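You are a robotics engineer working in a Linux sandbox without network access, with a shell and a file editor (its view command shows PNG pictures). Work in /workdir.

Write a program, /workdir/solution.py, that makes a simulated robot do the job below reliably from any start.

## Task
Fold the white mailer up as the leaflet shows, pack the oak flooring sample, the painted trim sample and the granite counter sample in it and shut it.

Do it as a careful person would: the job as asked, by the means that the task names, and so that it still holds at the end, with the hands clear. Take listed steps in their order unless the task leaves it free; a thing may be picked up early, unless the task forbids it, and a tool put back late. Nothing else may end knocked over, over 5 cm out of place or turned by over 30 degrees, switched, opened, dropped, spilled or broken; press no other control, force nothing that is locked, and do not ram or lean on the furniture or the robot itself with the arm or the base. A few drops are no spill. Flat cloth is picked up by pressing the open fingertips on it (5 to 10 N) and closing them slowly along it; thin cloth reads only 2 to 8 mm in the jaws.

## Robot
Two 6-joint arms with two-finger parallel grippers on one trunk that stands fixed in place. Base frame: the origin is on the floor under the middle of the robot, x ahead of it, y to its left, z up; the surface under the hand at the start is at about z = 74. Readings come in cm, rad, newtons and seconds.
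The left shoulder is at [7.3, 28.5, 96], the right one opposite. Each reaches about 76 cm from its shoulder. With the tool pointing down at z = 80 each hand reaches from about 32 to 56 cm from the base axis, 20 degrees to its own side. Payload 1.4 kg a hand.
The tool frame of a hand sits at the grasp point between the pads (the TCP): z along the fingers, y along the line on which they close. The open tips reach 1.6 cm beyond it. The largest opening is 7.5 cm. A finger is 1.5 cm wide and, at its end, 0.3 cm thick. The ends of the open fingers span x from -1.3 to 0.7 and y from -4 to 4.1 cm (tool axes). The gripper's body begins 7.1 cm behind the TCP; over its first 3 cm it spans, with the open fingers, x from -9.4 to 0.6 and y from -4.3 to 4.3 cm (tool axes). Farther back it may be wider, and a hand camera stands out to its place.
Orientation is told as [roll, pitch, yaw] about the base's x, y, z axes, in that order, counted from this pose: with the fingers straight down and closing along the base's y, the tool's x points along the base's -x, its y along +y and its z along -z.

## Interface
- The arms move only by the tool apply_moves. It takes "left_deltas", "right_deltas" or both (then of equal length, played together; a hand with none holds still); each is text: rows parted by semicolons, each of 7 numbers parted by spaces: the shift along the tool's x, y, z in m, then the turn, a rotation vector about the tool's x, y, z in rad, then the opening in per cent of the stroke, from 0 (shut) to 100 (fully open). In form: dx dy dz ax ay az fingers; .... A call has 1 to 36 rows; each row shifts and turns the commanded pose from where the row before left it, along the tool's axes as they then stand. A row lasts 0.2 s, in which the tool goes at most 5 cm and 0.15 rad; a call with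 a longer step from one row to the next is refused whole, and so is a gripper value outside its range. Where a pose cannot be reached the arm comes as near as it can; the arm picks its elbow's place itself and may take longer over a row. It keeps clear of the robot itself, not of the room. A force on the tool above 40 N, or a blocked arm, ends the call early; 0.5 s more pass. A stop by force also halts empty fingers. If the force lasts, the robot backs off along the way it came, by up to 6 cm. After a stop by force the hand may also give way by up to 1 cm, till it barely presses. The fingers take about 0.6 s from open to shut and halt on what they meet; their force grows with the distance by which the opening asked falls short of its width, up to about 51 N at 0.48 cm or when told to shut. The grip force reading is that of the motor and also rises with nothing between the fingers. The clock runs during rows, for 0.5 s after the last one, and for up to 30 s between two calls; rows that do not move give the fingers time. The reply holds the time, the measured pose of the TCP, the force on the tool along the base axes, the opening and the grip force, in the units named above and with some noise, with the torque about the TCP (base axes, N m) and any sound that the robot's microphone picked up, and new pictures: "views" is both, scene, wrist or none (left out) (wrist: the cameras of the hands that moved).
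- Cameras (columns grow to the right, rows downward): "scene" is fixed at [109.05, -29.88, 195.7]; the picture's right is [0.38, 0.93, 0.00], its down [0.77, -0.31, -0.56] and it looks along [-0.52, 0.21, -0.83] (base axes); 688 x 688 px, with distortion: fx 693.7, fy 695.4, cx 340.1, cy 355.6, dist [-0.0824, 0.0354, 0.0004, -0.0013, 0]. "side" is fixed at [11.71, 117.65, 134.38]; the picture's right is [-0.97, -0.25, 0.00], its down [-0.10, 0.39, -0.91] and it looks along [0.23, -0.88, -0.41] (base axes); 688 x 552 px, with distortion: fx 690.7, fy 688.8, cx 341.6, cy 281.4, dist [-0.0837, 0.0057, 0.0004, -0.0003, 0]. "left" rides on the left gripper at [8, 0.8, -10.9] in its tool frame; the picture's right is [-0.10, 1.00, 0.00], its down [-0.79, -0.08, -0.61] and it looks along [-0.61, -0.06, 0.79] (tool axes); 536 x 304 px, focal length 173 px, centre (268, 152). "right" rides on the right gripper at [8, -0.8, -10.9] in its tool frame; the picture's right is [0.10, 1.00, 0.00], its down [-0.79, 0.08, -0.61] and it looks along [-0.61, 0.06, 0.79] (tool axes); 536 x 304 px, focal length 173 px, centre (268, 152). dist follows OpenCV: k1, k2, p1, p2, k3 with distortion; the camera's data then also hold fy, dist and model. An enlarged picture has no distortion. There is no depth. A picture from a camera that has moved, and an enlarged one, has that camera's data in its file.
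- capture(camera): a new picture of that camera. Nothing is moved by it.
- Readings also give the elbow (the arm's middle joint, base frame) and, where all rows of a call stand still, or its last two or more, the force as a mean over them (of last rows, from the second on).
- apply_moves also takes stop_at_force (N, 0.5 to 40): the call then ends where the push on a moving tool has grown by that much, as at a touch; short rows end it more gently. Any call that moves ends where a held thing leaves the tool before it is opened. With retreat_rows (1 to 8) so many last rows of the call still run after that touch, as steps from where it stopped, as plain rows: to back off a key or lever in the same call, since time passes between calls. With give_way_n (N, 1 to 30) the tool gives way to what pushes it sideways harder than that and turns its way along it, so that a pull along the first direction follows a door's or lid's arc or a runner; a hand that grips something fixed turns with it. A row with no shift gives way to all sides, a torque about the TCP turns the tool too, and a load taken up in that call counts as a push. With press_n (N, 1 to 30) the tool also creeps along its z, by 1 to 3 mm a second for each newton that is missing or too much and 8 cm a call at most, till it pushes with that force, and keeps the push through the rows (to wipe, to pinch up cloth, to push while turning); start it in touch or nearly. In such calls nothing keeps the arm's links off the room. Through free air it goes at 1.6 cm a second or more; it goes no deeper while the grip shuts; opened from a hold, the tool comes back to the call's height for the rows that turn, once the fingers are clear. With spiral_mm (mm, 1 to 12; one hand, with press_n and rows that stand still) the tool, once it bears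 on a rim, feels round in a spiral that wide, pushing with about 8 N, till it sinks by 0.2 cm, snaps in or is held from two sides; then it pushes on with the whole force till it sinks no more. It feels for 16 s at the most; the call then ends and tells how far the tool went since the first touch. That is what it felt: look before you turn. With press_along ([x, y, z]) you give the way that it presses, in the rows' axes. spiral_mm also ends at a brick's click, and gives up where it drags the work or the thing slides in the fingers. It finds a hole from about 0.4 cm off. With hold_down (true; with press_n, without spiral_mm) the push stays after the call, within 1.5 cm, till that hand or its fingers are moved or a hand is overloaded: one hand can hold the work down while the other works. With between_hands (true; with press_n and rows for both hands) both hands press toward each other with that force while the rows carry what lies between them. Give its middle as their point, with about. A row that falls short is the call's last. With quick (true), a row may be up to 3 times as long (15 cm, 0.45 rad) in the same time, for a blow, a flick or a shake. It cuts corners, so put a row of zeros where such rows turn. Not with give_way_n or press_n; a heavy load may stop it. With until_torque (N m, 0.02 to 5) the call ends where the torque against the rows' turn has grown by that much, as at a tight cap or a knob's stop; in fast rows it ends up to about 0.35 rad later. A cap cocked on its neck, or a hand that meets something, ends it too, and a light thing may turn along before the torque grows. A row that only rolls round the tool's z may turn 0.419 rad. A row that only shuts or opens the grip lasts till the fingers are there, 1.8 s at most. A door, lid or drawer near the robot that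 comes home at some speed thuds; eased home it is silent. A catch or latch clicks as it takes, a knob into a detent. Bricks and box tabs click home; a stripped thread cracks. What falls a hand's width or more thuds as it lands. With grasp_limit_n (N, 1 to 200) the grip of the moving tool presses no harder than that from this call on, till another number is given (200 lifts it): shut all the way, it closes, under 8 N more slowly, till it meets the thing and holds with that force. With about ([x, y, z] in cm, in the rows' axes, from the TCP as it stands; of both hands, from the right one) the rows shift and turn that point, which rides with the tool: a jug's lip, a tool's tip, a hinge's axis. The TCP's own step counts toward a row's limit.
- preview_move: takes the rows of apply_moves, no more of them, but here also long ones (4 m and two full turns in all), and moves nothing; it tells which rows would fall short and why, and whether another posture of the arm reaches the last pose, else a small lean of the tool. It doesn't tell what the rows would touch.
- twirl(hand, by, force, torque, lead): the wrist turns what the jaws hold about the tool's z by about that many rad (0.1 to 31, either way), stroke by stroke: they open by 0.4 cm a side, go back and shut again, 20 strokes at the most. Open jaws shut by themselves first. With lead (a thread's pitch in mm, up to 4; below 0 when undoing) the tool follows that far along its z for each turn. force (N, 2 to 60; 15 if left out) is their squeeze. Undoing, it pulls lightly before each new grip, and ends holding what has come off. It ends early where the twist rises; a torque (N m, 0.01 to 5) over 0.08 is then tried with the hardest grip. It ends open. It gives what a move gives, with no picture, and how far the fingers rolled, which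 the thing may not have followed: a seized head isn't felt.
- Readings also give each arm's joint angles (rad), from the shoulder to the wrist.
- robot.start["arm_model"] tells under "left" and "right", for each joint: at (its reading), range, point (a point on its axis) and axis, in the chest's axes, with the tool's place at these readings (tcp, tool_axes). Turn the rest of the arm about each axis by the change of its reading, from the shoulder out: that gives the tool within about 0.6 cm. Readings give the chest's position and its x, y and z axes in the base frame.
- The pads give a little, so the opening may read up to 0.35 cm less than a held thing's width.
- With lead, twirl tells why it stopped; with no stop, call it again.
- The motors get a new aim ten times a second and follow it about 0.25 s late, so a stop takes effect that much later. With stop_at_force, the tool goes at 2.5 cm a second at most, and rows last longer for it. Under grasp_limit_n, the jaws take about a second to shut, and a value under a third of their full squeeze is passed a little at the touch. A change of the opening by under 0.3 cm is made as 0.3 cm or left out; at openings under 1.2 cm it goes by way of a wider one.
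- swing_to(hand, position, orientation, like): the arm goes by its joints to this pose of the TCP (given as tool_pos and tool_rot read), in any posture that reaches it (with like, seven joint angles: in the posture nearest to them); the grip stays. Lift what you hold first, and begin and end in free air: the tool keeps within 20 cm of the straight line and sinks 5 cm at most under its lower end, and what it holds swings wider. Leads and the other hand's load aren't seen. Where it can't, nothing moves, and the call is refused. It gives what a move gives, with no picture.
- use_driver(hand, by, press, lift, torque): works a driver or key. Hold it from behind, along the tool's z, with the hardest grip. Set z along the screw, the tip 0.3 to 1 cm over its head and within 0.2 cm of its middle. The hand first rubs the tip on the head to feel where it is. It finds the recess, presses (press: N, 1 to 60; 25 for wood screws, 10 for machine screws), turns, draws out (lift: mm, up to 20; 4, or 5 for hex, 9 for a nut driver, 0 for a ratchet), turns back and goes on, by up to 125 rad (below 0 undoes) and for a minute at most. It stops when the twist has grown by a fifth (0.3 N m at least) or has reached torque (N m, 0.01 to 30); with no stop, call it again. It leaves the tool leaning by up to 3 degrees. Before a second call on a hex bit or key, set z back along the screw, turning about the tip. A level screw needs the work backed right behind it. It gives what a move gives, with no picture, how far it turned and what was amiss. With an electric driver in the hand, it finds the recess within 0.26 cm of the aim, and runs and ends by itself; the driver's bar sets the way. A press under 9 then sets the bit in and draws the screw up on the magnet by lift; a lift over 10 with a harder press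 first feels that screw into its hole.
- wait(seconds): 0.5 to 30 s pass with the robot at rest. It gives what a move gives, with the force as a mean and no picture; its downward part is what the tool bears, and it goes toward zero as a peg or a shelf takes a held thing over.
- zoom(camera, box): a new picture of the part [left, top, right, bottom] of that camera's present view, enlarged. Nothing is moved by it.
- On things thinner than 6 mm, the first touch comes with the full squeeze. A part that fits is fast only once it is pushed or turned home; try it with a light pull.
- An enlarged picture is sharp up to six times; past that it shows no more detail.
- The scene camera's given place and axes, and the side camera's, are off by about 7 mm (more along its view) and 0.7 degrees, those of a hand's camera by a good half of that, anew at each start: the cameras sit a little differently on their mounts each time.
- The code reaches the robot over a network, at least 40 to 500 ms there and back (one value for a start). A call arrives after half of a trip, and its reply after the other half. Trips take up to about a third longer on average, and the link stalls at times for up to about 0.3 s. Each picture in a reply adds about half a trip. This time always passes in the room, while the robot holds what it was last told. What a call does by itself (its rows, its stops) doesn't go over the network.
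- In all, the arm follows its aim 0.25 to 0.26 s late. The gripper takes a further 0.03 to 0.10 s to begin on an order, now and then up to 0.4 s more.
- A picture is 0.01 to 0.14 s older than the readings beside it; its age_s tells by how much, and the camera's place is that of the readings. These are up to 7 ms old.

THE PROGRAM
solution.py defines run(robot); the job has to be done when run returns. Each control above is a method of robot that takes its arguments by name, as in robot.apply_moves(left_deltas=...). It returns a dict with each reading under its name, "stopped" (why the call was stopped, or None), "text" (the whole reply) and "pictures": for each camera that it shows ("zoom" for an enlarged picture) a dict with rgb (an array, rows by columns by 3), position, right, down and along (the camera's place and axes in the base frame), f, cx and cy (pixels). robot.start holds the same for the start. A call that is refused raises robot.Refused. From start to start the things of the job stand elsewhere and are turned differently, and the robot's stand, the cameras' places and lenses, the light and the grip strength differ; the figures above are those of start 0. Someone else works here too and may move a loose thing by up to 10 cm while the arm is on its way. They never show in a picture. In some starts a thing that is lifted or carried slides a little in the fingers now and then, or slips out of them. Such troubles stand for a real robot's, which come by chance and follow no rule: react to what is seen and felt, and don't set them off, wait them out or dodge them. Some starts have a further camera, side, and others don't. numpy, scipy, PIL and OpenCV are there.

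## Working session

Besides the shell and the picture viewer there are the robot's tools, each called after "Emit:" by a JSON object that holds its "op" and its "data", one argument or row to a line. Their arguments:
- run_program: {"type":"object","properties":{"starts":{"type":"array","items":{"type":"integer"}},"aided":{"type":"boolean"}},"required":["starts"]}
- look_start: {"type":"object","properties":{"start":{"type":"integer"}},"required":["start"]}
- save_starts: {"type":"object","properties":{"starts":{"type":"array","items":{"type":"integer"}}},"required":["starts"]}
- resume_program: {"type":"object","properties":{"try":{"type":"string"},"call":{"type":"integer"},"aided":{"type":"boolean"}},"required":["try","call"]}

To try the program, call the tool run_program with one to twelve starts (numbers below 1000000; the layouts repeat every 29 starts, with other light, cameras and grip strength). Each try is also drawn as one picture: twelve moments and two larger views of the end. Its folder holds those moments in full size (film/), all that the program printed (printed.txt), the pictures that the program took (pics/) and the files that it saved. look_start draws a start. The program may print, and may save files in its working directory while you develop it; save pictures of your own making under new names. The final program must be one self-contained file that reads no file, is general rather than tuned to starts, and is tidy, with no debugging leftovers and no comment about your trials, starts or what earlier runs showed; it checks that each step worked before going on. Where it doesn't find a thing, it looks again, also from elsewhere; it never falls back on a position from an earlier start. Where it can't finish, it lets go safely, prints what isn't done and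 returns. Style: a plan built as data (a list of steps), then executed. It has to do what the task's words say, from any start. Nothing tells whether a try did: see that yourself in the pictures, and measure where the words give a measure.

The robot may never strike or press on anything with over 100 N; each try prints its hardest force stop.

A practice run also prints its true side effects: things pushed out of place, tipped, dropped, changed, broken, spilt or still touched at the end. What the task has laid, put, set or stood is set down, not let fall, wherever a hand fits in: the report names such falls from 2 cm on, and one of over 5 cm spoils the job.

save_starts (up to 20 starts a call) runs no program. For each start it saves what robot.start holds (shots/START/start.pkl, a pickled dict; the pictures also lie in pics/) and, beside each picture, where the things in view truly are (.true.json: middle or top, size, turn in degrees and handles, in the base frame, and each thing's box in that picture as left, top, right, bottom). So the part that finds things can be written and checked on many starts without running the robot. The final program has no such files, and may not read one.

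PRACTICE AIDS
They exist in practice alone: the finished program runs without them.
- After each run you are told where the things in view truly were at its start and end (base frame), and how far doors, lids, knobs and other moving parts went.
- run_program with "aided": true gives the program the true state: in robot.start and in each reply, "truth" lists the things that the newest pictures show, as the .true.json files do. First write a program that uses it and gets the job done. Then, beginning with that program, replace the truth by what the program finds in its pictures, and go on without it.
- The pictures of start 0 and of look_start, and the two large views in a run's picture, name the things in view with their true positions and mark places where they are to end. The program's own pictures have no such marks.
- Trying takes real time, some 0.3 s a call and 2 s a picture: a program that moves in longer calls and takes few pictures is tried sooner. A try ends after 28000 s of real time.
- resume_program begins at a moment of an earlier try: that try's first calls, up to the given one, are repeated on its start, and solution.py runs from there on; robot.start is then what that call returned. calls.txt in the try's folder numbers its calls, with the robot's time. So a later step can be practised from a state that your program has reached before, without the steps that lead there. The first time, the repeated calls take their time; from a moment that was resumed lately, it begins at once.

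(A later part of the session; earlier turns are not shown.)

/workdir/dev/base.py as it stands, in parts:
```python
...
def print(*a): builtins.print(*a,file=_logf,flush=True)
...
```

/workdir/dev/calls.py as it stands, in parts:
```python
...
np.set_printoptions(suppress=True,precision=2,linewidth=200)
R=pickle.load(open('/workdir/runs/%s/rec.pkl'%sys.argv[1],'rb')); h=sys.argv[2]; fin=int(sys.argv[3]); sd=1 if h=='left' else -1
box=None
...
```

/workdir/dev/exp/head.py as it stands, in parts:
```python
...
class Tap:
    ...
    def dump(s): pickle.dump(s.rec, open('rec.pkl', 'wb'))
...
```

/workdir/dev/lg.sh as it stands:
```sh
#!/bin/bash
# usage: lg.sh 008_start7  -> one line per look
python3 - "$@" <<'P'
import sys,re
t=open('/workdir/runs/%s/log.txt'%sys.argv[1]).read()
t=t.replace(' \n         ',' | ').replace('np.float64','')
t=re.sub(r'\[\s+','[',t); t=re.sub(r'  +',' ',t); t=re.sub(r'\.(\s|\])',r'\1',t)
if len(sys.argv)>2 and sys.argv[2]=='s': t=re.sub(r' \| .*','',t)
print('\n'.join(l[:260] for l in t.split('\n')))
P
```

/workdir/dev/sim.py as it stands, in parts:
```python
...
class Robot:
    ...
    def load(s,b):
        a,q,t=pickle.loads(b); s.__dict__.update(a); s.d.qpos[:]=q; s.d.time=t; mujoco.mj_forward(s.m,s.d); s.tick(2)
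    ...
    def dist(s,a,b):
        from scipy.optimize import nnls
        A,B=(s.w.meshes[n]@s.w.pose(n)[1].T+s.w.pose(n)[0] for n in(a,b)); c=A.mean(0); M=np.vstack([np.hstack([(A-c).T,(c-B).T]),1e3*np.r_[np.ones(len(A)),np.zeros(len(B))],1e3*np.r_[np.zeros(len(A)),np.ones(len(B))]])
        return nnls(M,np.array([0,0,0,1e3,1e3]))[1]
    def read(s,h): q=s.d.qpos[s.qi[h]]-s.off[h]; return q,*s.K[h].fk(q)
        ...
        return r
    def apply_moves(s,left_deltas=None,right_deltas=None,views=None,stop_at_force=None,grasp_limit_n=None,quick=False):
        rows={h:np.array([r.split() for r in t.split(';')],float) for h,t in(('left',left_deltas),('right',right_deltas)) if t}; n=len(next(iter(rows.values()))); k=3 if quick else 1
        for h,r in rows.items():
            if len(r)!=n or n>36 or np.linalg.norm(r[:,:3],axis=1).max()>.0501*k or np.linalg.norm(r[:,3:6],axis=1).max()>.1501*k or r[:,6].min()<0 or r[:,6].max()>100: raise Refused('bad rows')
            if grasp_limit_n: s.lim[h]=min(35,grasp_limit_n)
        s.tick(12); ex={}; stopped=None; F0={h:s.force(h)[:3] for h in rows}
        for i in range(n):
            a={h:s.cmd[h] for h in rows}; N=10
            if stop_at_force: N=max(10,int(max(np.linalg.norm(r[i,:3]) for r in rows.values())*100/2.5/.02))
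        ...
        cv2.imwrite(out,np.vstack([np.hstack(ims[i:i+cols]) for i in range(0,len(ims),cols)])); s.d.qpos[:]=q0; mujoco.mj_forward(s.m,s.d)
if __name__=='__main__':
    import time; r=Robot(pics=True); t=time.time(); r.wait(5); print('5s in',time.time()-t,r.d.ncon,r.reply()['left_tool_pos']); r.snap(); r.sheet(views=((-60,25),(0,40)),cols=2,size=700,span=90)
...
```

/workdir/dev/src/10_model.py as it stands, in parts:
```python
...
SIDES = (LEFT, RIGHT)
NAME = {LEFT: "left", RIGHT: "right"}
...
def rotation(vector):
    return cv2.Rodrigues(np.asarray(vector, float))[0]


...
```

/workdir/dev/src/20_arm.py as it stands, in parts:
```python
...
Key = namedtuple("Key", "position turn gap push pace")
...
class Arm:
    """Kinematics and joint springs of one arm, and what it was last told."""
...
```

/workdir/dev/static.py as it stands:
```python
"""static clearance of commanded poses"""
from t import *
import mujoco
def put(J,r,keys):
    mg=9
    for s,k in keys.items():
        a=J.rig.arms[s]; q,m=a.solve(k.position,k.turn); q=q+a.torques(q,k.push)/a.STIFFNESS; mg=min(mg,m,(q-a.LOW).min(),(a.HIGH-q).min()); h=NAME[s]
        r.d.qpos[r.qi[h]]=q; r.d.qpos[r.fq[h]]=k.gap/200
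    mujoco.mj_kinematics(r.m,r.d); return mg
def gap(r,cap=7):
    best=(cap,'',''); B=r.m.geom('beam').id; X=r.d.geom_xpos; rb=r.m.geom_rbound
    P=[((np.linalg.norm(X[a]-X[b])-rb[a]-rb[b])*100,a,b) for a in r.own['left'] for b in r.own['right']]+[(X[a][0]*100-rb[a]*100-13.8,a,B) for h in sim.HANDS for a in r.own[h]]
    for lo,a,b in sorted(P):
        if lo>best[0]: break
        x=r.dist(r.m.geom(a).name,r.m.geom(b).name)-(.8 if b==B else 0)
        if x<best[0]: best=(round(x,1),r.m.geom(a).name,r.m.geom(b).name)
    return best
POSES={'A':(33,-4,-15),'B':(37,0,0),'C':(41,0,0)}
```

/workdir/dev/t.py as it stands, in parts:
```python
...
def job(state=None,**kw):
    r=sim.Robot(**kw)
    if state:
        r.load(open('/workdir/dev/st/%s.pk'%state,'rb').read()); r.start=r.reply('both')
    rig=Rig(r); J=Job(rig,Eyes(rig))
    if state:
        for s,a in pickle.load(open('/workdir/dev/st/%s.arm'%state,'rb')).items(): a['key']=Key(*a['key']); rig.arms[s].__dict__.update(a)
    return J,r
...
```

Emit:
{"op": "run_program", "data": {
  "starts": [7,36,4,24,9,17],
  "aided": true
}}

```text
start 7: the program ran to its end; ended at 15 s after 11 calls; force stops 0; side effects: sample box is still touched; picture: runs/016_start7/film.png
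truly, at the start (base frame, cm): white mailer middle [36.2, -7.3, 74.1], turned -95.0 degrees; oak flooring sample middle [52.5, 18.7, 74.8], turned -169.0 degrees; white mailer inside top [36.6, -7.4, 74.3], turned -95.0 degrees; painted trim sample middle [49.7, -33.7, 74.8], turned -134.0 degrees; granite counter sample middle [33.1, -37.6, 74.8], turned 133.0 degrees; white mailer left front ear middle [28.5, 4.8, 74.1], turned to -0.0 degrees (shut 90.0, open 0.0); white mailer front wall middle [27.3, -6.5, 74.1], turned to 0.0 degrees (shut 90.0, open 0.0); white mailer left outer wall middle [37.4, 5.5, 74.1], turned to -0.0 degrees (shut 90.0, open 0.0); white mailer right inner wall middle [34.3, -27.9, 74.1], turned to 0.0 degrees (shut 90.0, open 0.0); white mailer left wall top middle [37.8, 9.4, 74.1], turned to 0.0 degrees (shut 90.0, open 0.0); white mailer right wall top middle [34.6, -24.0, 74.1], turned to 0.0 degrees (shut 90.0, open 0.0); white mailer right outer wall middle [35.0, -20.2, 74.1], turned to -0.0 degrees (shut 90.0, open 0.0); white mailer left inner wall middle [38.2, 13.2, 74.1], turned to 0.0 degrees (shut 90.0, open 0.0); white mailer right back ear middle [43.9, -19.5, 74.1], turned to 0.0 degrees (shut 90.0, open 0.0); white mailer right front ear middle [26.4, -17.8, 74.1], turned to -0.0 degrees (shut 90.0, open 0.0); white mailer left back ear middle [46.1, 3.2, 74.1], turned to 0.0 degrees (shut 90.0, open 0.0)
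truly, at the end (base frame, cm): white mailer middle [36.8, -4.1, 74.1], turned -96.0 degrees; oak flooring sample middle [52.5, 18.7, 74.8], turned -169.0 degrees; white mailer inside top [37.2, -4.2, 74.3], turned -96.0 degrees; painted trim sample middle [49.7, -33.7, 74.8], turned -134.0 degrees; granite counter sample middle [33.1, -37.6, 74.8], turned 133.0 degrees; white mailer front wall middle [27.9, -3.2, 74.2], turned to 0.0 degrees (shut 90.0, open 0.0); white mailer back wall middle [45.7, -5.0, 74.1], turned to 0.0 degrees (shut 90.0, open 0.0); white mailer left front ear middle [29.2, 8.1, 74.2], turned to 0.0 degrees (shut 90.0, open 0.0); white mailer right back ear middle [44.4, -16.3, 74.2], turned to 0.0 degrees (shut 90.0, open 0.0); white mailer right outer wall middle [35.5, -17.0, 74.1], turned to 0.0 degrees (shut 90.0, open 0.0); white mailer left outer wall middle [38.1, 8.7, 74.1], turned to -0.0 degrees (shut 90.0, open 0.0); white mailer left back ear middle [46.7, 6.3, 74.2], turned to 0.0 degrees (shut 90.0, open 0.0); white mailer lid middle [54.5, -5.9, 74.2], turned to 0.0 degrees (shut 90.0, open 0.0); white mailer left wall top middle [38.5, 12.6, 74.2], turned to 0.1 degrees (shut 90.0, open 0.0); white mailer right wall top middle [35.1, -20.8, 74.2], turned to 0.1 degrees (shut 90.0, open 0.0); white mailer right front ear middle [26.9, -14.6, 74.2], turned to 0.0 degrees (shut 90.0, open 0.0)
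truly, parts that move: white mailer left front ear turns from 90 (shut) to 0 (open) degrees: -0 at the start, -0 to -0 on the way, 0 at the end; white mailer front wall turns from 90 (shut) to 0 (open) degrees: 0 at the start, 0 to 0 on the way, 0 at the end; white mailer left outer wall turns from 90 (shut) to 0 (open) degrees: -0 at the start, -0 to -0 on the way, -0 at the end; white mailer right inner wall turns from 90 (shut) to 0 (open) degrees: 0 at the start, 0 to 0 on the way, 0 at the end; white mailer left wall top turns from 90 (shut) to 0 (open) degrees: 0 at the start, 0 to 0.1 on the way, 0.1 at the end; white mailer right wall top turns from 90 (shut) to 0 (open) degrees: 0 at the start, 0 to 0.1 on the way, 0.1 at the end; white mailer right outer wall turns from 90 (shut) to 0 (open) degrees: -0 at the start, -0 to -0 on the way, 0 at the end; white mailer left inner wall turns from 90 (shut) to 0 (open) degrees: 0 at the start, 0 to 0 on the way, 0 at the end

start 36: the program ran to its end; ended at 16 s after 11 calls; force stops 0; side effects: sample box is still touched; picture: runs/016_start36/film.png
truly, at the start (base frame, cm): white mailer middle [36.2, -7.3, 74.1], turned -95.0 degrees; oak flooring sample middle [52.5, 18.7, 74.8], turned -169.0 degrees; white mailer inside top [36.6, -7.4, 74.3], turned -95.0 degrees; painted trim sample middle [49.7, -33.7, 74.8], turned -134.0 degrees; granite counter sample middle [33.1, -37.6, 74.8], turned 133.0 degrees; white mailer left front ear middle [28.5, 4.8, 74.1], turned to -0.0 degrees (shut 90.0, open 0.0); white mailer left outer wall middle [37.4, 5.5, 74.1], turned to -0.0 degrees (shut 90.0, open 0.0); white mailer front wall middle [27.3, -6.5, 74.1], turned to 0.0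 degrees (shut 90.0, open 0.0); white mailer right wall top middle [34.6, -24.0, 74.1], turned to 0.0 degrees (shut 90.0, open 0.0); white mailer left wall top middle [37.8, 9.4, 74.1], turned to 0.0 degrees (shut 90.0, open 0.0); white mailer right inner wall middle [34.3, -27.9, 74.1], turned to 0.0 degrees (shut 90.0, open 0.0); white mailer right outer wall middle [35.0, -20.2, 74.1], turned to -0.0 degrees (shut 90.0, open 0.0); white mailer left inner wall middle [38.2, 13.2, 74.1], turned to 0.0 degrees (shut 90.0, open 0.0); white mailer right front ear middle [26.4, -17.8, 74.1], turned to -0.0 degrees (shut 90.0, open 0.0); white mailer right back ear middle [43.9, -19.5, 74.1], turned to 0.0 degrees (shut 90.0, open 0.0); white mailer left back ear middle [46.1, 3.2, 74.1], turned to 0.0 degrees (shut 90.0, open 0.0)
truly, at the end (base frame, cm): white mailer middle [36.8, -4.1, 74.1], turned -96.0 degrees; oak flooring sample middle [52.5, 18.7, 74.8], turned -169.0 degrees; white mailer inside top [37.2, -4.2, 74.3], turned -96.0 degrees; painted trim sample middle [49.7, -33.7, 74.8], turned -134.0 degrees; granite counter sample middle [33.1, -37.6, 74.8], turned 133.0 degrees; white mailer front wall middle [28.0, -3.2, 74.2], turned to 0.0 degrees (shut 90.0, open 0.0); white mailer back wall middle [45.8, -5.0, 74.2], turned to 0.0 degrees (shut 90.0, open 0.0); white mailer left front ear middle [29.2, 8.1, 74.2], turned to 0.0 degrees (shut 90.0, open 0.0); white mailer right back ear middle [44.5, -16.3, 74.2], turned to 0.0 degrees (shut 90.0, open 0.0); white mailer right outer wall middle [35.5, -17.0, 74.1], turned to 0.0 degrees (shut 90.0, open 0.0); white mailer left outer wall middle [38.2, 8.7, 74.1], turned to -0.0 degrees (shut 90.0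, open 0.0); white mailer left back ear middle [46.8, 6.3, 74.2], turned to 0.0 degrees (shut 90.0, open 0.0); white mailer lid middle [54.5, -5.9, 74.2], turned to -0.0 degrees (shut 90.0, open 0.0); white mailer right wall top middle [35.2, -20.8, 74.2], turned to 0.1 degrees (shut 90.0, open 0.0); white mailer right front ear middle [26.9, -14.6, 74.2], turned to 0.0 degrees (shut 90.0, open 0.0); white mailer left wall top middle [38.5, 12.6, 74.2], turned to 0.1 degrees (shut 90.0, open 0.0)
truly, parts that move: white mailer left front ear turns from 90 (shut) to 0 (open) degrees: -0 at the start, -0 to -0 on the way, 0 at the end; white mailer left outer wall turns from 90 (shut) to 0 (open) degrees: -0 at the start, -0 to -0 on the way, -0 at the end; white mailer front wall turns from 90 (shut) to 0 (open) degrees: 0 at the start, 0 to 0 on the way, 0 at the end; white mailer right wall top turns from 90 (shut) to 0 (open) degrees: 0 at the start, 0 to 0.1 on the way, 0.1 at the end; white mailer left wall top turns from 90 (shut) to 0 (open) degrees: 0 at the start, 0 to 0.1 on the way, 0.1 at the end; white mailer right inner wall turns from 90 (shut) to 0 (open) degrees: 0 at the start, 0 to 0 on the way, 0 at the end; white mailer right outer wall turns from 90 (shut) to 0 (open) degrees: -0 at the start, -0 to -0 on the way, 0 at the end; white mailer left inner wall turns from 90 (shut) to 0 (open) degrees: 0 at the start, 0 to 0 on the way, 0 at the end

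start 4: the program ran to its end; ended at 34 s after 22 calls; force stops 0; side effects: none; picture: runs/016_start4/film.png
truly, at the start (base frame, cm): white mailer middle [31.4, -7.4, 74.1], turned -97.0 degrees; oak flooring sample middle [32.7, 26.5, 74.8], turned -154.0 degrees; white mailer inside top [31.8, -7.4, 74.3], turned -97.0 degrees; painted trim sample middle [50.1, -46.2, 74.8], turned -136.0 degrees; granite counter sample middle [27.5, -42.5, 74.8], turned 122.0 degrees; white mailer left front ear middle [24.0, 5.0, 74.1], turned to -0.0 degrees (shut 90.0, open 0.0); white mailer front wall middle [22.5, -6.3, 74.1], turned to 0.0 degrees (shut 90.0, open 0.0); white mailer left outer wall middle [32.9, 5.4, 74.1], turned to -0.0 degrees (shut 90.0, open 0.0); white mailer left wall top middle [33.4, 9.3, 74.1], turned to 0.0 degrees (shut 90.0, open 0.0); white mailer left back ear middle [41.5, 2.9, 74.1], turned to 0.0 degrees (shut 90.0, open 0.0); white mailer back wall middle [40.3, -8.5, 74.1], turned to -0.0 degrees (shut 90.0, open 0.0); white mailer left inner wall middle [33.9, 13.1, 74.1], turned to 0.0 degrees (shut 90.0, open 0.0); white mailer right front ear middle [21.3, -17.7, 74.1], turned to -0.0 degrees (shut 90.0, open 0.0); white mailer right outer wall middle [29.9, -20.2, 74.1], turned to -0.0 degrees (shut 90.0, open 0.0); white mailer right inner wall middle [28.9, -27.9, 74.1], turned to 0.0 degrees (shut 90.0, open 0.0); white mailer right wall top middle [29.4, -24.1, 74.1], turned to 0.0 degrees (shut 90.0, open 0.0)
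truly, at the end (base frame, cm): white mailer middle [35.4, -6.0, 74.2], turned -108.0 degrees; oak flooring sample middle [32.7, 26.5, 74.8], turned -154.0 degrees; white mailer inside top [35.8, -6.1, 74.3], turned -108.0 degrees; painted trim sample middle [50.1, -46.2, 74.8], turned -136.0 degrees; granite counter sample middle [27.5, -42.5, 74.8], turned 122.0 degrees; white mailer front wall middle [26.9, -3.3, 74.2], turned to 0.0 degrees (shut 90.0, open 0.0); white mailer back wall middle [44.0, -8.7, 74.2], turned to -0.0 degrees (shut 90.0, open 0.0); white mailer left front ear middle [30.4, 7.5, 74.2], turned to 0.0 degrees (shut 90.0, open 0.0); white mailer right back ear middle [40.4, -19.5, 74.2], turned to 0.0 degrees (shut 90.0, open 0.0); white mailer right outer wall middle [31.5, -18.3, 74.2], turned to -0.0 degrees (shut 90.0, open 0.0); white mailer lid middle [52.3, -11.3, 74.2], turned to -0.0 degrees (shut 90.0, open 0.0); white mailer right front ear middle [23.6, -14.2, 74.2], turned to 0.0 degrees (shut 90.0, open 0.0); white mailer right wall top middle [30.4, -22.0, 74.2], turned to 0.2 degrees (shut 90.0, open 0.0); white mailer left back ear middle [47.2, 2.2, 74.2], turned to 0.0 degrees (shut 90.0, open 0.0); white mailer left outer wall middle [39.3, 6.3, 74.2], turned to 0.0 degrees (shut 90.0, open 0.0); white mailer right lid wing middle [49.0, -21.6, 74.2], turned to 0.0 degrees (shut 90.0, open 0.0)
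truly, parts that move: white mailer left front ear turns from 90 (shut) to 0 (open) degrees: -0 at the start, -0 to -0 on the way, 0 at the end; white mailer front wall turns from 90 (shut) to 0 (open) degrees: 0 at the start, 0 to 0 on the way, 0 at the end; white mailer left outer wall turns from 90 (shut) to 0 (open) degrees: -0 at the start, -0 to -0 on the way, 0 at the end; white mailer left wall top turns from 90 (shut) to 0 (open) degrees: 0 at the start, 0 to 0.3 on the way, 0.3 at the end; white mailer left back ear turns from 90 (shut) to 0 (open) degrees: 0 at the start, 0 to 0 on the way, 0 at the end; white mailer back wall turns from 90 (shut) to 0 (open) degrees: -0 at the start, -0 to -0 on the way, -0 at the end; white mailer left inner wall turns from 90 (shut) to 0 (open) degrees: 0 at the start, 0 to 0.1 on the way, 0.1 at the end; white mailer right front ear turns from 90 (shut) to 0 (open) degrees: -0 at the start, -0 to -0 on the way, 0 at the end

start 24: the program ran to its end; ended at 60 s after 29 calls; force stops 0; side effects: sample box is still touched; sample box front is still touched; picture: runs/016_start24/film.png
truly, at the start (base frame, cm): white mailer middle [41.0, 3.7, 74.1], turned -91.0 degrees; oak flooring sample middle [59.3, 35.6, 74.8], turned -178.0 degrees; white mailer inside top [41.4, 3.7, 74.3], turned -91.0 degrees; painted trim sample middle [62.5, -27.6, 74.8], turned 48.0 degrees; granite counter sample middle [37.4, -31.6, 74.8], turned -91.0 degrees; white mailer right front ear middle [32.0, -7.5, 74.1], turned to -0.0 degrees (shut 90.0, open 0.0); white mailer right wall top middle [40.7, -13.0, 74.1], turned to 0.0 degrees (shut 90.0, open 0.0); white mailer right inner wall middle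 [40.7, -16.9, 74.1], turned to 0.0 degrees (shut 90.0, open 0.0); white mailer right outer wall middle [40.8, -9.2, 74.1], turned to -0.0 degrees (shut 90.0, open 0.0); white mailer front wall middle [32.0, 3.9, 74.1], turned to 0.0 degrees (shut 90.0, open 0.0); white mailer left front ear middle [32.3, 15.3, 74.1], turned to -0.0 degrees (shut 90.0, open 0.0); white mailer right back ear middle [49.6, -7.8, 74.1], turned to 0.0 degrees (shut 90.0, open 0.0); white mailer left outer wall middle [41.1, 16.6, 74.1], turned to -0.0 degrees (shut 90.0, open 0.0); white mailer left wall top middle [41.2, 20.5, 74.1], turned to 0.0 degrees (shut 90.0, open 0.0); white mailer left inner wall middle [41.2, 24.3, 74.1], turned to 0.0 degrees (shut 90.0, open 0.0); white mailer back wall middle [49.9, 3.6, 74.1], turned to -0.0 degrees (shut 90.0, open 0.0)
truly, at the end (base frame, cm): white mailer middle [38.9, 2.5, 74.1], turned -92.0 degrees; oak flooring sample middle [59.3, 35.6, 74.8], turned -178.0 degrees; white mailer inside top [39.3, 2.5, 74.3], turned -92.0 degrees; painted trim sample middle [62.5, -27.6, 74.8], turned 48.0 degrees; granite counter sample middle [37.4, -31.6, 74.8], turned -91.0 degrees; white mailer front wall middle [30.0, 2.8, 74.2], turned to -0.0 degrees (shut 90.0, open 0.0); white mailer back wall middle [47.9, 2.3, 74.1], turned to 0.0 degrees (shut 90.0, open 0.0); white mailer left front ear middle [30.4, 14.2, 74.2], turned to 0.1 degrees (shut 90.0, open 0.0); white mailer right back ear middle [47.4, -9.1, 74.2], turned to 0.2 degrees (shut 90.0, open 0.0); white mailer right outer wall middle [38.5, -10.4, 74.2], turned to 0.1 degrees (shut 90.0, open 0.0); white mailer left outer wall middle [39.3, 15.4, 74.2], turned to 0.1 degrees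 (shut 90.0, open 0.0); white mailer left back ear middle [48.0, 13.6, 74.2], turned to 0.3 degrees (shut 90.0, open 0.0); white mailer lid middle [56.7, 2.0, 74.1], turned to -0.0 degrees (shut 90.0, open 0.0); white mailer right front ear middle [29.8, -8.6, 74.2], turned to 0.1 degrees (shut 90.0, open 0.0); white mailer right wall top middle [38.4, -14.3, 74.2], turned to 0.0 degrees (shut 90.0, open 0.0); white mailer left wall top middle [39.4, 19.3, 74.2], turned to 0.1 degrees (shut 90.0, open 0.0)
truly, parts that move: white mailer right front ear turns from 90 (shut) to 0 (open) degrees: -0 at the start, -0 to 0.1 on the way, 0.1 at the end; white mailer right wall top turns from 90 (shut) to 0 (open) degrees: 0 at the start, 0 to 0.1 on the way, 0 at the end; white mailer right inner wall turns from 90 (shut) to 0 (open) degrees: 0 at the start, 0 to 0 on the way, -0 at the end; white mailer right outer wall turns from 90 (shut) to 0 (open) degrees: -0 at the start, -0 to 0.4 on the way, 0.1 at the end; white mailer front wall turns from 90 (shut) to 0 (open) degrees: 0 at the start, 0 to 0.2 on the way, -0 at the end; white mailer left front ear turns from 90 (shut) to 0 (open) degrees: -0 at the start, -0 to 0.1 on the way, 0.1 at the end; white mailer right back ear turns from 90 (shut) to 0 (open) degrees: 0 at the start, 0 to 0.2 on the way, 0.2 at the end; white mailer left outer wall turns from 90 (shut) to 0 (open) degrees: -0 at the start, -0 to 0.4 on the way, 0.1 at the end

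start 9: the program ran to its end; ended at 16 s after 11 calls; force stops 0; side effects: sample box is still touched; sample box front is still touched; picture: runs/016_start9/film.png
truly, at the start (base frame, cm): white mailer middle [42.3, -3.1, 74.1], turned -82.0 degrees; oak flooring sample middle [51.6, 42.6, 74.8], turned 155.0 degrees; white mailer inside top [42.7, -3.1, 74.3], turned -82.0 degrees; painted trim sample middle [63.4, -22.9, 74.8], turned -78.0 degrees; granite counter sample middle [66.3, -35.2, 74.8], turned -69.0 degrees; white mailer right front ear middle [35.1, -15.6, 74.1], turned to -0.0 degrees (shut 90.0, open 0.0); white mailer right wall top middle [44.5, -19.7, 74.1], turned to 0.0 degrees (shut 90.0, open 0.0); white mailer left front ear middle [32.0, 7.0, 74.1], turned to -0.0 degrees (shut 90.0, open 0.0); white mailer right inner wall middle [45.0, -23.5, 74.1], turned to 0.0 degrees (shut 90.0, open 0.0); white mailer right outer wall middle [44.0, -15.9, 74.1], turned to -0.0 degrees (shut 90.0, open 0.0); white mailer left wall top middle [40.0, 13.5, 74.1], turned to 0.0 degrees (shut 90.0, open 0.0); white mailer left inner wall middle [39.5, 17.3, 74.1], turned to 0.0 degrees (shut 90.0, open 0.0); white mailer left outer wall middle [40.6, 9.7, 74.1], turned to -0.0 degrees (shut 90.0, open 0.0); white mailer front wall middle [33.4, -4.3, 74.1], turned to -0.0 degrees (shut 90.0, open 0.0); white mailer right back ear middle [52.5, -13.2, 74.1], turned to 0.0 degrees (shut 90.0, open 0.0); white mailer left back ear middle [49.5, 9.4, 74.1], turned to 0.0 degrees (shut 90.0, open 0.0)
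truly, at the end (base frame, cm): white mailer middle [39.9, -2.2, 74.1], turned -87.0 degrees; oak flooring sample middle [51.6, 42.6, 74.8], turned 155.0 degrees; white mailer inside top [40.3, -2.2, 74.3], turned -87.0 degrees; painted trim sample middle [63.4, -22.9, 74.8], turned -78.0 degrees; granite counter sample middle [66.3, -35.2, 74.8], turned -69.0 degrees; white mailer front wall middle [31.0, -2.7, 74.2], turned to 0.0 degrees (shut 90.0, open 0.0); white mailer back wall middle [48.9, -1.7, 74.1], turned to 0.0 degrees (shut 90.0, open 0.0); white mailer left front ear middle [30.5, 8.7, 74.2], turned to 0.0 degrees (shut 90.0, open 0.0); white mailer right back ear middle [49.3, -13.1, 74.2], turned to 0.0 degrees (shut 90.0, open 0.0); white mailer right outer wall middle [40.6, -15.1, 74.2], turned to 0.0 degrees (shut 90.0, open 0.0); white mailer left outer wall middle [39.2, 10.7, 74.1], turned to 0.0 degrees (shut 90.0, open 0.0); white mailer right wall top middle [40.8, -19.0, 74.2], turned to 0.1 degrees (shut 90.0, open 0.0); white mailer lid middle [57.7, -1.3, 74.1], turned to -0.0 degrees (shut 90.0, open 0.0); white mailer right front ear middle [31.7, -14.0, 74.2], turned to 0.0 degrees (shut 90.0, open 0.0); white mailer left back ear middle [48.1, 9.6, 74.2], turned to 0.0 degrees (shut 90.0, open 0.0); white mailer left wall top middle [39.0, 14.6, 74.2], turned to 0.1 degrees (shut 90.0, open 0.0)
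truly, parts that move: white mailer right front ear turns from 90 (shut) to 0 (open) degrees: -0 at the start, -0 to -0 on the way, 0 at the end; white mailer right wall top turns from 90 (shut) to 0 (open) degrees: 0 at the start, 0 to 0.1 on the way, 0.1 at the end; white mailer left front ear turns from 90 (shut) to 0 (open) degrees: -0 at the start, -0 to -0 on the way, 0 at the end; white mailer right inner wall turns from 90 (shut) to 0 (open) degrees: 0 at the start, 0 to 0 on the way, 0 at the end; white mailer right outer wall turns from 90 (shut) to 0 (open) degrees: -0 at the start, -0 to -0 on the way, 0 at the end; white mailer left wall top turns from 90 (shut) to 0 (open) degrees: 0 at the start, 0 to 0.1 on the way, 0.1 at the end; white mailer left inner wall turns from 90 (shut) to 0 (open) degrees: 0 at the start, 0 to 0 on the way, 0 at the end; white mailer left outer wall turns from 90 (shut) to 0 (open) degrees: -0 at the start, -0 to -0 on the way, 0 at the end

start 17: the program ran to its end; ended at 25 s after 150 calls; force stops 0; side effects: none; picture: runs/016_start17/film.png
truly, at the start (base frame, cm): white mailer middle [42.9, -3.2, 74.1], turned -88.0 degrees; oak flooring sample middle [37.0, 31.7, 74.8], turned -17.0 degrees; white mailer inside top [43.3, -3.2, 74.3], turned -88.0 degrees; painted trim sample middle [42.6, -41.2, 74.8], turned -92.0 degrees; granite counter sample middle [56.5, -27.8, 74.8], turned -4.0 degrees; white mailer left front ear middle [33.6, 7.8, 74.1], turned to -0.0 degrees (shut 90.0, open 0.0); white mailer front wall middle [34.0, -3.6, 74.1], turned to 0.0 degrees (shut 90.0, open 0.0); white mailer left outer wall middle [42.3, 9.7, 74.1], turned to -0.0 degrees (shut 90.0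, open 0.0); white mailer left wall top middle [42.1, 13.6, 74.1], turned to 0.0 degrees (shut 90.0, open 0.0); white mailer left inner wall middle [42.0, 17.4, 74.1], turned to 0.0 degrees (shut 90.0, open 0.0); white mailer right front ear middle [34.6, -15.0, 74.1], turned to -0.0 degrees (shut 90.0, open 0.0); white mailer left back ear middle [51.2, 8.6, 74.1], turned to 0.0 degrees (shut 90.0, open 0.0); white mailer back wall middle [51.8, -2.8, 74.1], turned to -0.0 degrees (shut 90.0, open 0.0); white mailer right outer wall middle [43.4, -16.1, 74.1], turned to -0.0 degrees (shut 90.0, open 0.0); white mailer right wall top middle [43.6, -20.0, 74.1], turned to 0.0 degrees (shut 90.0, open 0.0); white mailer right back ear middle [52.2, -14.2, 74.1], turned to 0.0 degrees (shut 90.0, open 0.0)
truly, at the end (base frame, cm): white mailer middle [42.9, -3.2, 74.1], turned -88.0 degrees; oak flooring sample middle [37.0, 31.7, 74.8], turned -17.0 degrees; white mailer inside top [43.3, -3.2, 74.3], turned -88.0 degrees; painted trim sample middle [42.6, -41.2, 74.8], turned -92.0 degrees; granite counter sample middle [56.5, -27.8, 74.8], turned -4.0 degrees; white mailer left front ear middle [33.6, 7.8, 74.1], turned to -0.0 degrees (shut 90.0, open 0.0); white mailer front wall middle [34.0, -3.6, 74.1], turned to 0.0 degrees (shut 90.0, open 0.0); white mailer left outer wall middle [42.3, 9.7, 74.1], turned to -0.0 degrees (shut 90.0, open 0.0); white mailer left wall top middle [42.1, 13.6, 74.1], turned to 0.0 degrees (shut 90.0, open 0.0); white mailer left inner wall middle [42.0, 17.4, 74.1], turned to 0.0 degrees (shut 90.0, open 0.0); white mailer right front ear middle [34.6, -15.0, 74.1], turned to -0.0 degrees (shut 90.0, open 0.0); white mailer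 left back ear middle [51.2, 8.6, 74.1], turned to 0.0 degrees (shut 90.0, open 0.0); white mailer back wall middle [51.8, -2.8, 74.1], turned to -0.0 degrees (shut 90.0, open 0.0); white mailer right outer wall middle [43.4, -16.1, 74.1], turned to -0.0 degrees (shut 90.0, open 0.0); white mailer right wall top middle [43.6, -20.0, 74.1], turned to 0.0 degrees (shut 90.0, open 0.0); white mailer right back ear middle [52.2, -14.2, 74.1], turned to 0.0 degrees (shut 90.0, open 0.0)
truly, parts that move: white mailer left front ear turns from 90 (shut) to 0 (open) degrees: -0 at the start, -0 to -0 on the way, -0 at the end; white mailer front wall turns from 90 (shut) to 0 (open) degrees: 0 at the start, 0 to 0 on the way, 0 at the end; white mailer left outer wall turns from 90 (shut) to 0 (open) degrees: -0 at the start, -0 to -0 on the way, -0 at the end; white mailer left wall top turns from 90 (shut) to 0 (open) degrees: 0 at the start, 0 to 0 on the way, 0 at the end; white mailer left inner wall turns from 90 (shut) to 0 (open) degrees: 0 at the start, 0 to 0 on the way, 0 at the end; white mailer right front ear turns from 90 (shut) to 0 (open) degrees: -0 at the start, -0 to -0 on the way, -0 at the end; white mailer left back ear turns from 90 (shut) to 0 (open) degrees: 0 at the start, 0 to 0 on the way, 0 at the end; white mailer back wall turns from 90 (shut) to 0 (open) degrees: -0 at the start, -0 to -0 on the way, -0 at the end
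```

```bash
cd /workdir; for s in 7 4 24 9 17; do echo == $s; dev/lg.sh 016_start$s | cut -c1-210 | head -24; done
```

```text
== 7
start 7 [36.2 -7.3 -5 ]
== slide_to [array([37., -4., -5])] call 0
0 slid t6 [36.8 -4.1 -6 ] tilt 0 | l tip [-1.6 13 4.6] gap 0.00 F [-4 3 -1] r tip [-1.3 -12.5 4.5] gap 0.00 F [1 -0 -3]
== trial [10, 8, 11] call 6
 call 9 left hand out of reach, approached as far as the arm can: row 9 (row 9: the arm would meet the other arm; short by 1.8 cm and 0.052 rad)
TROUBLE the left hand fell short
 left [-8.98 3.88 0.77] [-4.6 2.8 3.2] [-1.06 0.69 1.82 0.55 -0.14 0.62]
 right [2.75 2.1 -0.63] [1.3 -3.5 28.8] [0.47 0.7 1.92 0.2 -0.39 -0.22]
1 TROUBLE t14 [36.8 -4.1 -6 ] tilt 0 | l tip [-9 3.9 0.8] gap 7.50 F [-5 3 3] r tip [2.7 -2.1 -0.6] gap 0.00 F [1 -4 29]
 call 11 left hand out of reach, approached as far as the arm can: row 1 (row 1: the arm would meet the other arm; short by 0.8 cm and 0.052 rad)
TROUBLE again the left hand fell short

== 4
start 4 [31.4 -7.4 -7 ]
== slide_to [array([36., -6., -20])] call 0
0 slid t7 [35.3 -6.1 -17 ] tilt 0 | l tip [0 13.2 4.8] gap 0.00 F [7 -4 -1] r tip [-1.6 -12.4 4.3] gap 0.00 F [-0 -0 -1]
== trial [10, 8, 11] call 6
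 call 7 stops so far: 1|stopped in row 14 (left hand): the arm was blocked (arm near the robot's body); the commanded pose is now the measured one
TROUBLE stopped in row 14 (left hand): the arm was blocked (arm near the robot's body); the commanded pose is now the measured one
 left [-10.4 3.59 8.38] [0.4 0.7 -1.1] [-1.12 0.45 1.86 0.7 -0.14 0.75]
 right [3.76 1.67 2.41] [-0.7 -0.6 0.6] [0.43 0.52 2.1 0.12 -0.34 -0.07]
1 TROUBLE t11 [35.3 -6.1 -17 ] tilt 0 | l tip [-10.4 3.6 8.4] gap 7.50 F [0 1 -1] r tip [3.8 -1.7 2.4] gap 0.00 F [-1 -1 1]
 call 9 stops so far: 1
 call 10 stops so far: 1
== trial [10, 8, 11] call 10
 call 11 stops so far: 2|stopped in row 6 (left hand): the arm was blocked (arm near the robot's body); the commanded pose is now the measured one
TROUBLE stopped in row 6 (left hand): the arm was blocked (arm near the robot's body); the commanded pose is now the measured one
 left [-10.53 3.36 7.3 ] [-0.6 -0.2 -0.7] [-1.13 0.47 1.88 0.66 -0.15 0.74]
 right [3.9 1.99 7.5 ] [-0.1 0.3 -0.1] [0.43 0.38 2.05 0.31 -0.33 -0.06]
2 TROUBLE t17 [35.3 -6.1 -17 ] tilt 0 | l tip [-10.5 3.4 7.3] gap 7.50 F [-1 -0 -1] r tip [3.9 -2 7.5] gap 0.00 F [-0 0 -0]
 call 13 stops so far: 2
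 call 14 stops so far: 2
== trial [7, 7, 11] call 14
 call 15 stops so far: 3|stopped in row 6 (left hand): the arm was blocked (arm near the robot's body); the commanded pose is now the measured one
TROUBLE stopped in row 6 (left hand): the arm was blocked (arm near the robot's body); the commanded pose is now the measured one
 left [-10.58 3.27 7.45] [-0.3 0.7 -0.7] [-1.13 0.47 1.88 0.66 -0.14 0.74]
 right [3.98 1.94 7.87] [0.4 0.1 -1 ] [0.42 0.37 2.04 0.32 -0.33 -0.06]
== 24
start 24 [41 3.7 -1 ]
== slide_to [array([37., 2., -1])] call 0
0 slid t7 [37.6 2.6 0 ] tilt 0 | l tip [-2.1 12.1 4.6] gap 0.00 F [-1 -0 -0] r tip [-2.5 -13.1 4.5] gap 0.00 F [0 -0 -2]
== lift_front_wall [] call 6
 call 9 left hand out of reach, approached as far as the arm can: row 9 (row 9: the arm would meet the other arm; short by 1.1 cm and 0.035 rad)
TROUBLE the left hand fell short
 left [-8.8 3.98 -0.42] [-7.6 1.1 -0.2] [-0.96 0.61 2.05 0.4 -0.15 0.61]
 right [2.78 2.19 -0.68] [1.5 -1.5 27.5] [0.59 0.83 1.66 0.3 -0.39 -0.2 ]
1 TROUBLE t18 [37.6 2.6 0 ] tilt 0 | l tip [-8.8 4 -0.4] gap 7.50 F [-8 1 -0] r tip [2.8 -2.2 -0.7] gap 0.00 F [2 -2 28]
== lift_front_wall [] call 12
 call 15 left hand out of reach, approached as far as the arm can: row 10 (row 10: the arm would meet the other arm; short by 0.9 cm and 0.035 rad)
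TROUBLE the left hand fell short
 left [-8.26 3.89 -0.35] [-2.2 -2.5 -2.6] [-0.95 0.61 2.05 0.39 -0.16 0.61]
 right [2.97 2.41 -0.73] [2.4 -1.8 29.1] [0.59 0.84 1.64 0.32 -0.37 -0.19]
2 TROUBLE t32 [38.7 2.5 -2 ] tilt 0 | l tip [-9.5 3.7 -0.4] gap 7.50 F [-2 -2 -3] r tip [2 -2.2 -0.7] gap 0.00 F [2 -2 29]
== lift_front_wall [] call 18
 pre [-0.69 0.75 -1.09] [1 3 0] F [-8 -0 -4]
3 front lifted t52 [38.9 2.5 -2 ] tilt 0 | l tip [-6.5 4 8.2] gap 7.48 F [0 0 -3] r tip [2.8 -2.3 -0.7] gap 0.00 F [0 -4 29]
== lift_front_wall [] call 25
 call 27 left hand out of reach, approached as far as the arm can: row 11 (row 11: the arm would meet the other arm; short by 1.2 cm and 0.035 rad)
TROUBLE the left hand fell short
 left [-9.64 4.21 -0.6 ] [-9.5 0.8 3.8] [-0.93 0.61 2.05 0.4 -0.13 0.67]
 right [2.76 2.27 -0.72] [0.5 -3.5 28.1] [0.57 0.85 1.62 0.31 -0.38 -0.17]
4 TROUBLE t58 [38.9 2.5 -2 ] tilt 0 | l tip [-9.6 4.2 -0.6] gap 7.50 F [-10 1 4] r tip [2.8 -2.3 -0.7] gap 0.00 F [0 -4 28]
== 9
start 9 [42.3 -3.1 8 ]
== slide_to [array([40., -2., 3])] call 0
0 slid t6 [39.9 -2.2 3 ] tilt 0 | l tip [-1.3 13 4.6] gap 0.00 F [2 -0 -0] r tip [-1.5 -12.7 4.5] gap 0.00 F [-2 -1 -1]
== lift_front_wall [] call 6
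 call 9 left hand out of reach, approached as far as the arm can: row 9 (row 9: the arm would meet the other arm; short by 1.6 cm and 0.052 rad)
TROUBLE the left hand fell short
 left [-7.96 4.03 -0.18] [-3.9 0.5 0.7] [-0.98 0.76 1.74 0.55 -0.18 0.54]
 right [2.68 1.63 -0.44] [4.8 -2 27.6] [0.48 0.86 1.6 0.42 -0.46 -0.37]
1 TROUBLE t15 [39.9 -2.2 3 ] tilt 0 | l tip [-8 4 -0.2] gap 7.51 F [-4 0 1] r tip [2.7 -1.6 -0.4] gap 0.00 F [5 -2 28]
 call 11 left hand out of reach, approached as far as the arm can: row 1 (row 1: the arm would meet the other arm; short by 0.8 cm and 0.035 rad)
TROUBLE again the left hand fell short

== 17
start 17 [42.9 -3.2 2 ]
probe 150 127.21517491340637
```

```bash
cd /workdir && python3 - <<'E'
import pickle
D=pickle.load(open('runs/016_start17/prev.pkl','rb')); print(len(D))
for p,t in D[:9]: print(t[:420].replace('\n',' | ')); print()
E
```

```text
150
every row is in reach

every row is in reach

every row is in reach

every row is in reach

left hand would fall short: row 24 (row 24: the arm would meet the other arm; short by 1.1 cm and 0.0 rad; another posture of the arm reaches the last pose)

left hand would fall short: row 21, 22, 23, 24, 25, 32, 33, 34, 35, 36 (row 21: the arm would meet the other arm; short by 0.8 cm and 0.0 rad; another posture of the arm reaches the last pose) | right hand would fall short: row 25, 26, 27, 28, 29, 30, 31, 32, 33, 34, 35, 36 (row 25: the arm would meet the robot's body; short by 3.5 cm and 0.105 rad; no clear posture reaches the last pose from here; it does with the too

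left hand would fall short: row 7, 8, 9, 10, 11, 12, 13 (row 7: the arm would meet the other arm; short by 0.4 cm and 0.0 rad; another posture of the arm reaches the last pose) | right hand would fall short: row 13 (row 13: the arm would meet the other arm; short by 10.9 cm and 0.541 rad; no clear posture reaches the last pose from here; it does with the tool turned by [0.436, 0.035, 0.279] rad about the base axes)

left hand would fall short: row 11, 12 (row 11: the arm would meet the other arm; short by 1.8 cm and 0.0 rad; another posture of the arm reaches the last pose)

left hand would fall short: row 10, 11, 12, 13 (row 10: the arm would meet the other arm; short by 1.8 cm and 0.0 rad; another posture of the arm reaches the last pose)
```

```bash
cd /workdir/dev && cat > coll.py <<'E'
"""gap in my model along the commanded rows of recorded runs, up to the first refusal"""
from static import *
import re
J,r=job(box=(80,0,0),samples={})
def allgap(r,n=2,cap=9):
    X=r.d.geom_xpos; rb=r.m.geom_rbound; out=[]
    G={h:[r.m.geom(g).id for g in r.w.meshes if g[0]==h[0] and r.m.geom(g).contype[0] in(2,4) and g[1:] not in('sh','ppad','npad')] for h in sim.HANDS}
    for a in G['left']:
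        for b in G['right']:
            if (np.linalg.norm(X[a]-X[b])-rb[a]-rb[b])*100<cap: out.append((float(round(r.dist(r.m.geom(a).name,r.m.geom(b).name),1)),r.m.geom(a).name,r.m.geom(b).name))
    return sorted(out)[:n]
def G(P): put(J,r,{s:Key(*P[s],np.zeros(3),1) for s in SIDES}); return allgap(r)
if __name__=='__main__':
  for f in sys.argv[1:]:
    R=pickle.load(open('/workdir/runs/%s/rec.pkl'%f,'rb')); A={s:Arm(s,R[0][2]) for s in SIDES}; T={s:(*A[s].told,7.5) for s in SIDES}
    for i,(n,kw,rep,p) in enumerate(R):
        if n!='apply_moves': continue
        rows={s:np.array([x.split() for x in kw[NAME[s]+'_deltas'].split(';')],float) for s in SIDES if kw.get(NAME[s]+'_deltas')}
        m=re.search(r'\(row (\d+): the arm would meet',rep['text']); bad=int(m[1]) if m else 99
        for s in SIDES: A[s].read(rep)
        M={s:(*A[s].reading,A[s].gap) for s in SIDES}
        for k in range(min(bad,len(next(iter(rows.values()))))):
            for s,v in rows.items(): T[s]=(T[s][0]+T[s][1]@v[k,:3]*100,T[s][1]@rotation(v[k,3:6]),v[k,6]*.075)
            if k+1>=bad-1: print(f,i,'BAD' if k+1==bad else 'ok ','cc',G(T),'cm',G({1:T[1],-1:M[-1]}),'mm',G(M)[:1])
        if m: break
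E
python3 coll.py 013_start7 014_start24 014_start9 015_start17 015_start24 015_start25 015_start4 015_start7 015_start9 016_start7 016_start24 016_start9 2>&1 | tr -d "'()"
```

```text
013_start7 86 ok  cc [1.3, lnbase, rrail, 1.8, lnweb, rrail] cm [1.1, lnbase, rrail, 1.7, lnblade, rrail] mm [1.9, lnbase, rrail]
013_start7 86 BAD cc [1.4, lnbase, rrail, 1.4, lrail, rrail] cm [1.2, lrail, rrail, 1.3, lnbase, rrail] mm [1.9, lnbase, rrail]
014_start24 54 ok  cc [3.8, lnblade, rrail, 3.9, lnweb, rrail] cm [0.0, lnbase, rrail, 0.0, lnweb, rrail] mm [1.4, lnbase, rrail]
014_start24 54 BAD cc [3.8, lnblade, rrail, 4.2, lnbase, rbarrel] cm [0.0, lnbase, rrail, 0.0, lnweb, rrail] mm [1.4, lnbase, rrail]
014_start9 33 ok  cc [2.0, lnweb, rrail, 2.4, lnblade, rrail] cm [0.0, lnbase, rrail, 0.8, lnblade, rrail] mm [0.0, lnbase, rrail]
014_start9 33 BAD cc [1.7, lnweb, rrail, 2.0, lnblade, rrail] cm [0.0, lnbase, rrail, 0.4, lnblade, rrail] mm [0.0, lnbase, rrail]
015_start17 9 ok  cc [7.3, lpbase, rw2, 7.3, lpblade, rrail] cm [5.9, lpbase, rcam, 6.4, lrail, rcam] mm [7.2, lpbase, rcam]
015_start17 9 BAD cc [5.4, lpbase, rw2, 6.1, lpblade, rrail] cm [4.4, lpbase, rcam, 4.8, lpweb, rcam] mm [7.2, lpbase, rcam]
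015_start24 10 ok  cc [7.5, lpbase, rw2, 8.0, lpblade, rrail] cm [5.8, lpbase, rcam, 6.1, lpbase, rmast] mm [5.8, lpbase, rcam]
015_start24 10 BAD cc [7.6, lpbase, rw2, 7.9, lrail, rfore] cm [5.9, lpbase, rcam, 6.1, lpbase, rmast] mm [5.8, lpbase, rcam]
015_start25 20 ok  cc [5.8, lpbase, rfore, 5.8, lrail, rfore] cm [6.8, lpblade, rrail, 7.6, lpbase, rw2] mm [8.1, lpblade, rrail]
015_start25 20 BAD cc [8.1, lrail, rfore, 8.3, lpbase, rfore] cm [9.7, lpblade, rrail, 10.1, lpbase, rcam] mm [8.1, lpblade, rrail]
015_start4 11 ok  cc [1.3, lpbase, rw2, 1.4, lpbase, rw3] cm [0.0, lpblade, rpbase, 0.0, lpblade, rpblade] mm [0.0, lpblade, rpbase]
015_start4 11 BAD cc [1.0, lpbase, rw3, 1.3, lpbase, rw2] cm [0.0, lpblade, rpbase, 0.0, lpblade, rpblade] mm [0.0, lpblade, rpbase]
015_start7 10 ok  cc [5.6, lpbase, rw3, 5.8, lpbase, rw1] cm [4.9, lpblade, rrail, 5.4, lpweb, rrail] mm [4.9, lpblade, rrail]
015_start7 10 BAD cc [5.3, lpbase, rw3, 5.5, lpbase, rw1] cm [4.7, lpblade, rrail, 5.1, lpweb, rrail] mm [4.9, lpblade, rrail]
015_start9 7 ok  cc [7.5, lpbase, rcam, 7.9, lpweb, rcam] cm [7.9, lpbase, rcam, 8.2, lpweb, rcam] mm [7.8, lpbase, rcam]
015_start9 7 BAD cc [8.9, lpbase, rcam, 9.3, lpbase, rmast] cm [8.4, lpbase, rcam, 8.9, lpweb, rcam] mm [7.8, lpbase, rcam]
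016_start7 9 ok  cc [1.4, lpbase, rbarrel, 1.9, lpweb, rbarrel] cm [1.6, lpbase, rrail, 2.3, lpweb, rrail] mm [2.8, lpbase, rrail]
016_start7 9 BAD cc [0.7, lpbase, rbarrel, 0.8, lpweb, rbarrel] cm [0.0, lpbase, rrail, 0.0, lpweb, rrail] mm [2.8, lpbase, rrail]
016_start24 9 ok  cc [1.7, lpbase, rbarrel, 1.8, lpbase, rw4] cm [1.4, lpbase, rrail, 2.1, lpweb, rrail] mm [2.7, lpbase, rrail]
016_start24 9 BAD cc [0.9, lpbase, rw4, 1.2, lpweb, rw4] cm [0.0, lpbase, rrail, 0.0, lpweb, rrail] mm [2.7, lpbase, rrail]
016_start9 9 ok  cc [1.1, lpbase, rbarrel, 1.3, lpbase, rw4] cm [1.6, lpbase, rrail, 2.4, lpweb, rrail] mm [2.1, lpbase, rrail]
016_start9 9 BAD cc [0.6, lpbase, rw4, 0.7, lpweb, rw4] cm [0.0, lpbase, rrail, 0.0, lpweb, rrail] mm [2.1, lpbase, rrail]
```

```bash
cd /workdir/dev && cat > coll2.py <<'E'
from coll import *
D=pickle.load(open('/workdir/runs/016_start17/prev.pkl','rb')); out=[]
for pairs,t in D[4:]:
    bad=set(); first={}
    for h,rows,n,why in re.findall(r'(left|right) hand would fall short: row ([\d, ]+) \(row (\d+): (.*?);',t): bad|={int(x) for x in rows.split(',')}; first[h]=(int(n),why)
    for k in range(3):
        seg=[i for i in range(12*k+1,12*k+13) if i in bad]
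        if seg and seg[0]<=12*k+2: continue
        if seg: 
            i=seg[0]; why=first.get('left',(0,''))
            if why[0]==i and 'other arm' not in why[1]: continue
            out.append((pairs[i-2],pairs[i-1],why[0]==i))
        else: out.append((pairs[12*k+11],None,False))
pickle.dump(out,open('st/collpairs.pkl','wb')); print(len(out),sum(b is not None for a,b,c in out))
import collections; S=collections.defaultdict(list); P=[]
for a,b,sure in out:
    ga=G(a)
    if b is None: P.append(ga[0] if ga else (9,)); continue
    gb=G(b); k=tuple(sorted(x[1:].lstrip('pn') if x[1] in 'pn' else x[1:] for x in gb[0][1:])) if gb else ('none',); S[k].append((ga[0][0] if ga else 9,gb[0][0] if gb else 9))
for k,v in sorted(S.items(),key=lambda x:-len(x[1])): print(k,len(v),'bad at: max %.1f med %.1f'%(max(b for a,b in v),np.median([b for a,b in v])),'ok at: min %.1f med %.1f'%(min(a for a,b in v),np.median([a for a,b in v])))
print(sorted(P)[:8])
E
python3 coll2.py
```

```text
319 149
('barrel', 'base') 34 bad at: max 0.4 med 0.0 ok at: min 0.0 med 0.0
('base', 'rail') 20 bad at: max 3.8 med 0.0 ok at: min 0.0 med 1.4
('barrel', 'rail') 13 bad at: max 1.6 med 0.0 ok at: min 0.0 med 0.0
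('blade', 'rail') 11 bad at: max 2.2 med 0.1 ok at: min 0.3 med 0.9
('base', 'motor') 11 bad at: max 3.3 med 0.0 ok at: min 0.0 med 0.4
('rail', 'rail') 11 bad at: max 3.7 med 0.4 ok at: min 0.1 med 1.4
('base', 'blade') 10 bad at: max 2.4 med 0.0 ok at: min 0.1 med 0.7
('motor', 'rail') 8 bad at: max 5.8 med 0.0 ok at: min 0.0 med 1.0
('motor', 'web') 6 bad at: max 4.1 med 0.6 ok at: min 0.7 med 1.5
('base', 'base') 5 bad at: max 0.0 med 0.0 ok at: min 0.0 med 0.0
('barrel', 'motor') 5 bad at: max 0.0 med 0.0 ok at: min 0.0 med 0.0
('rail', 'web') 5 bad at: max 0.9 med 0.0 ok at: min 0.3 med 1.2
('rail', 'w4') 2 bad at: max 3.7 med 3.0 ok at: min 3.7 med 4.5
('barrel', 'blade') 2 bad at: max 0.0 med 0.0 ok at: min 0.0 med 0.0
('motor', 'motor') 2 bad at: max 0.0 med 0.0 ok at: min 0.0 med 0.0
('barrel', 'barrel') 1 bad at: max 0.0 med 0.0 ok at: min 0.0 med 0.0
('base', 'web') 1 bad at: max 0.0 med 0.0 ok at: min 0.7 med 0.7
('base', 'w4') 1 bad at: max 3.4 med 3.4 ok at: min 4.8 med 4.8
('base', 'w1') 1 bad at: max 0.0 med 0.0 ok at: min 0.9 med 0.9
[(0.0, 'lbarrel', 'rmotor'), (0.0, 'lbarrel', 'rnbase'), (0.0, 'lbarrel', 'rnbase'), (0.0, 'lbarrel', 'rnbase'), (0.0, 'lbarrel', 'rnbase'), (0.0, 'lbarrel', 'rnbase'), (0.0, 'lbarrel', 'rpbase'), (0.0, 'lbarrel', 'rpbase')]
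```

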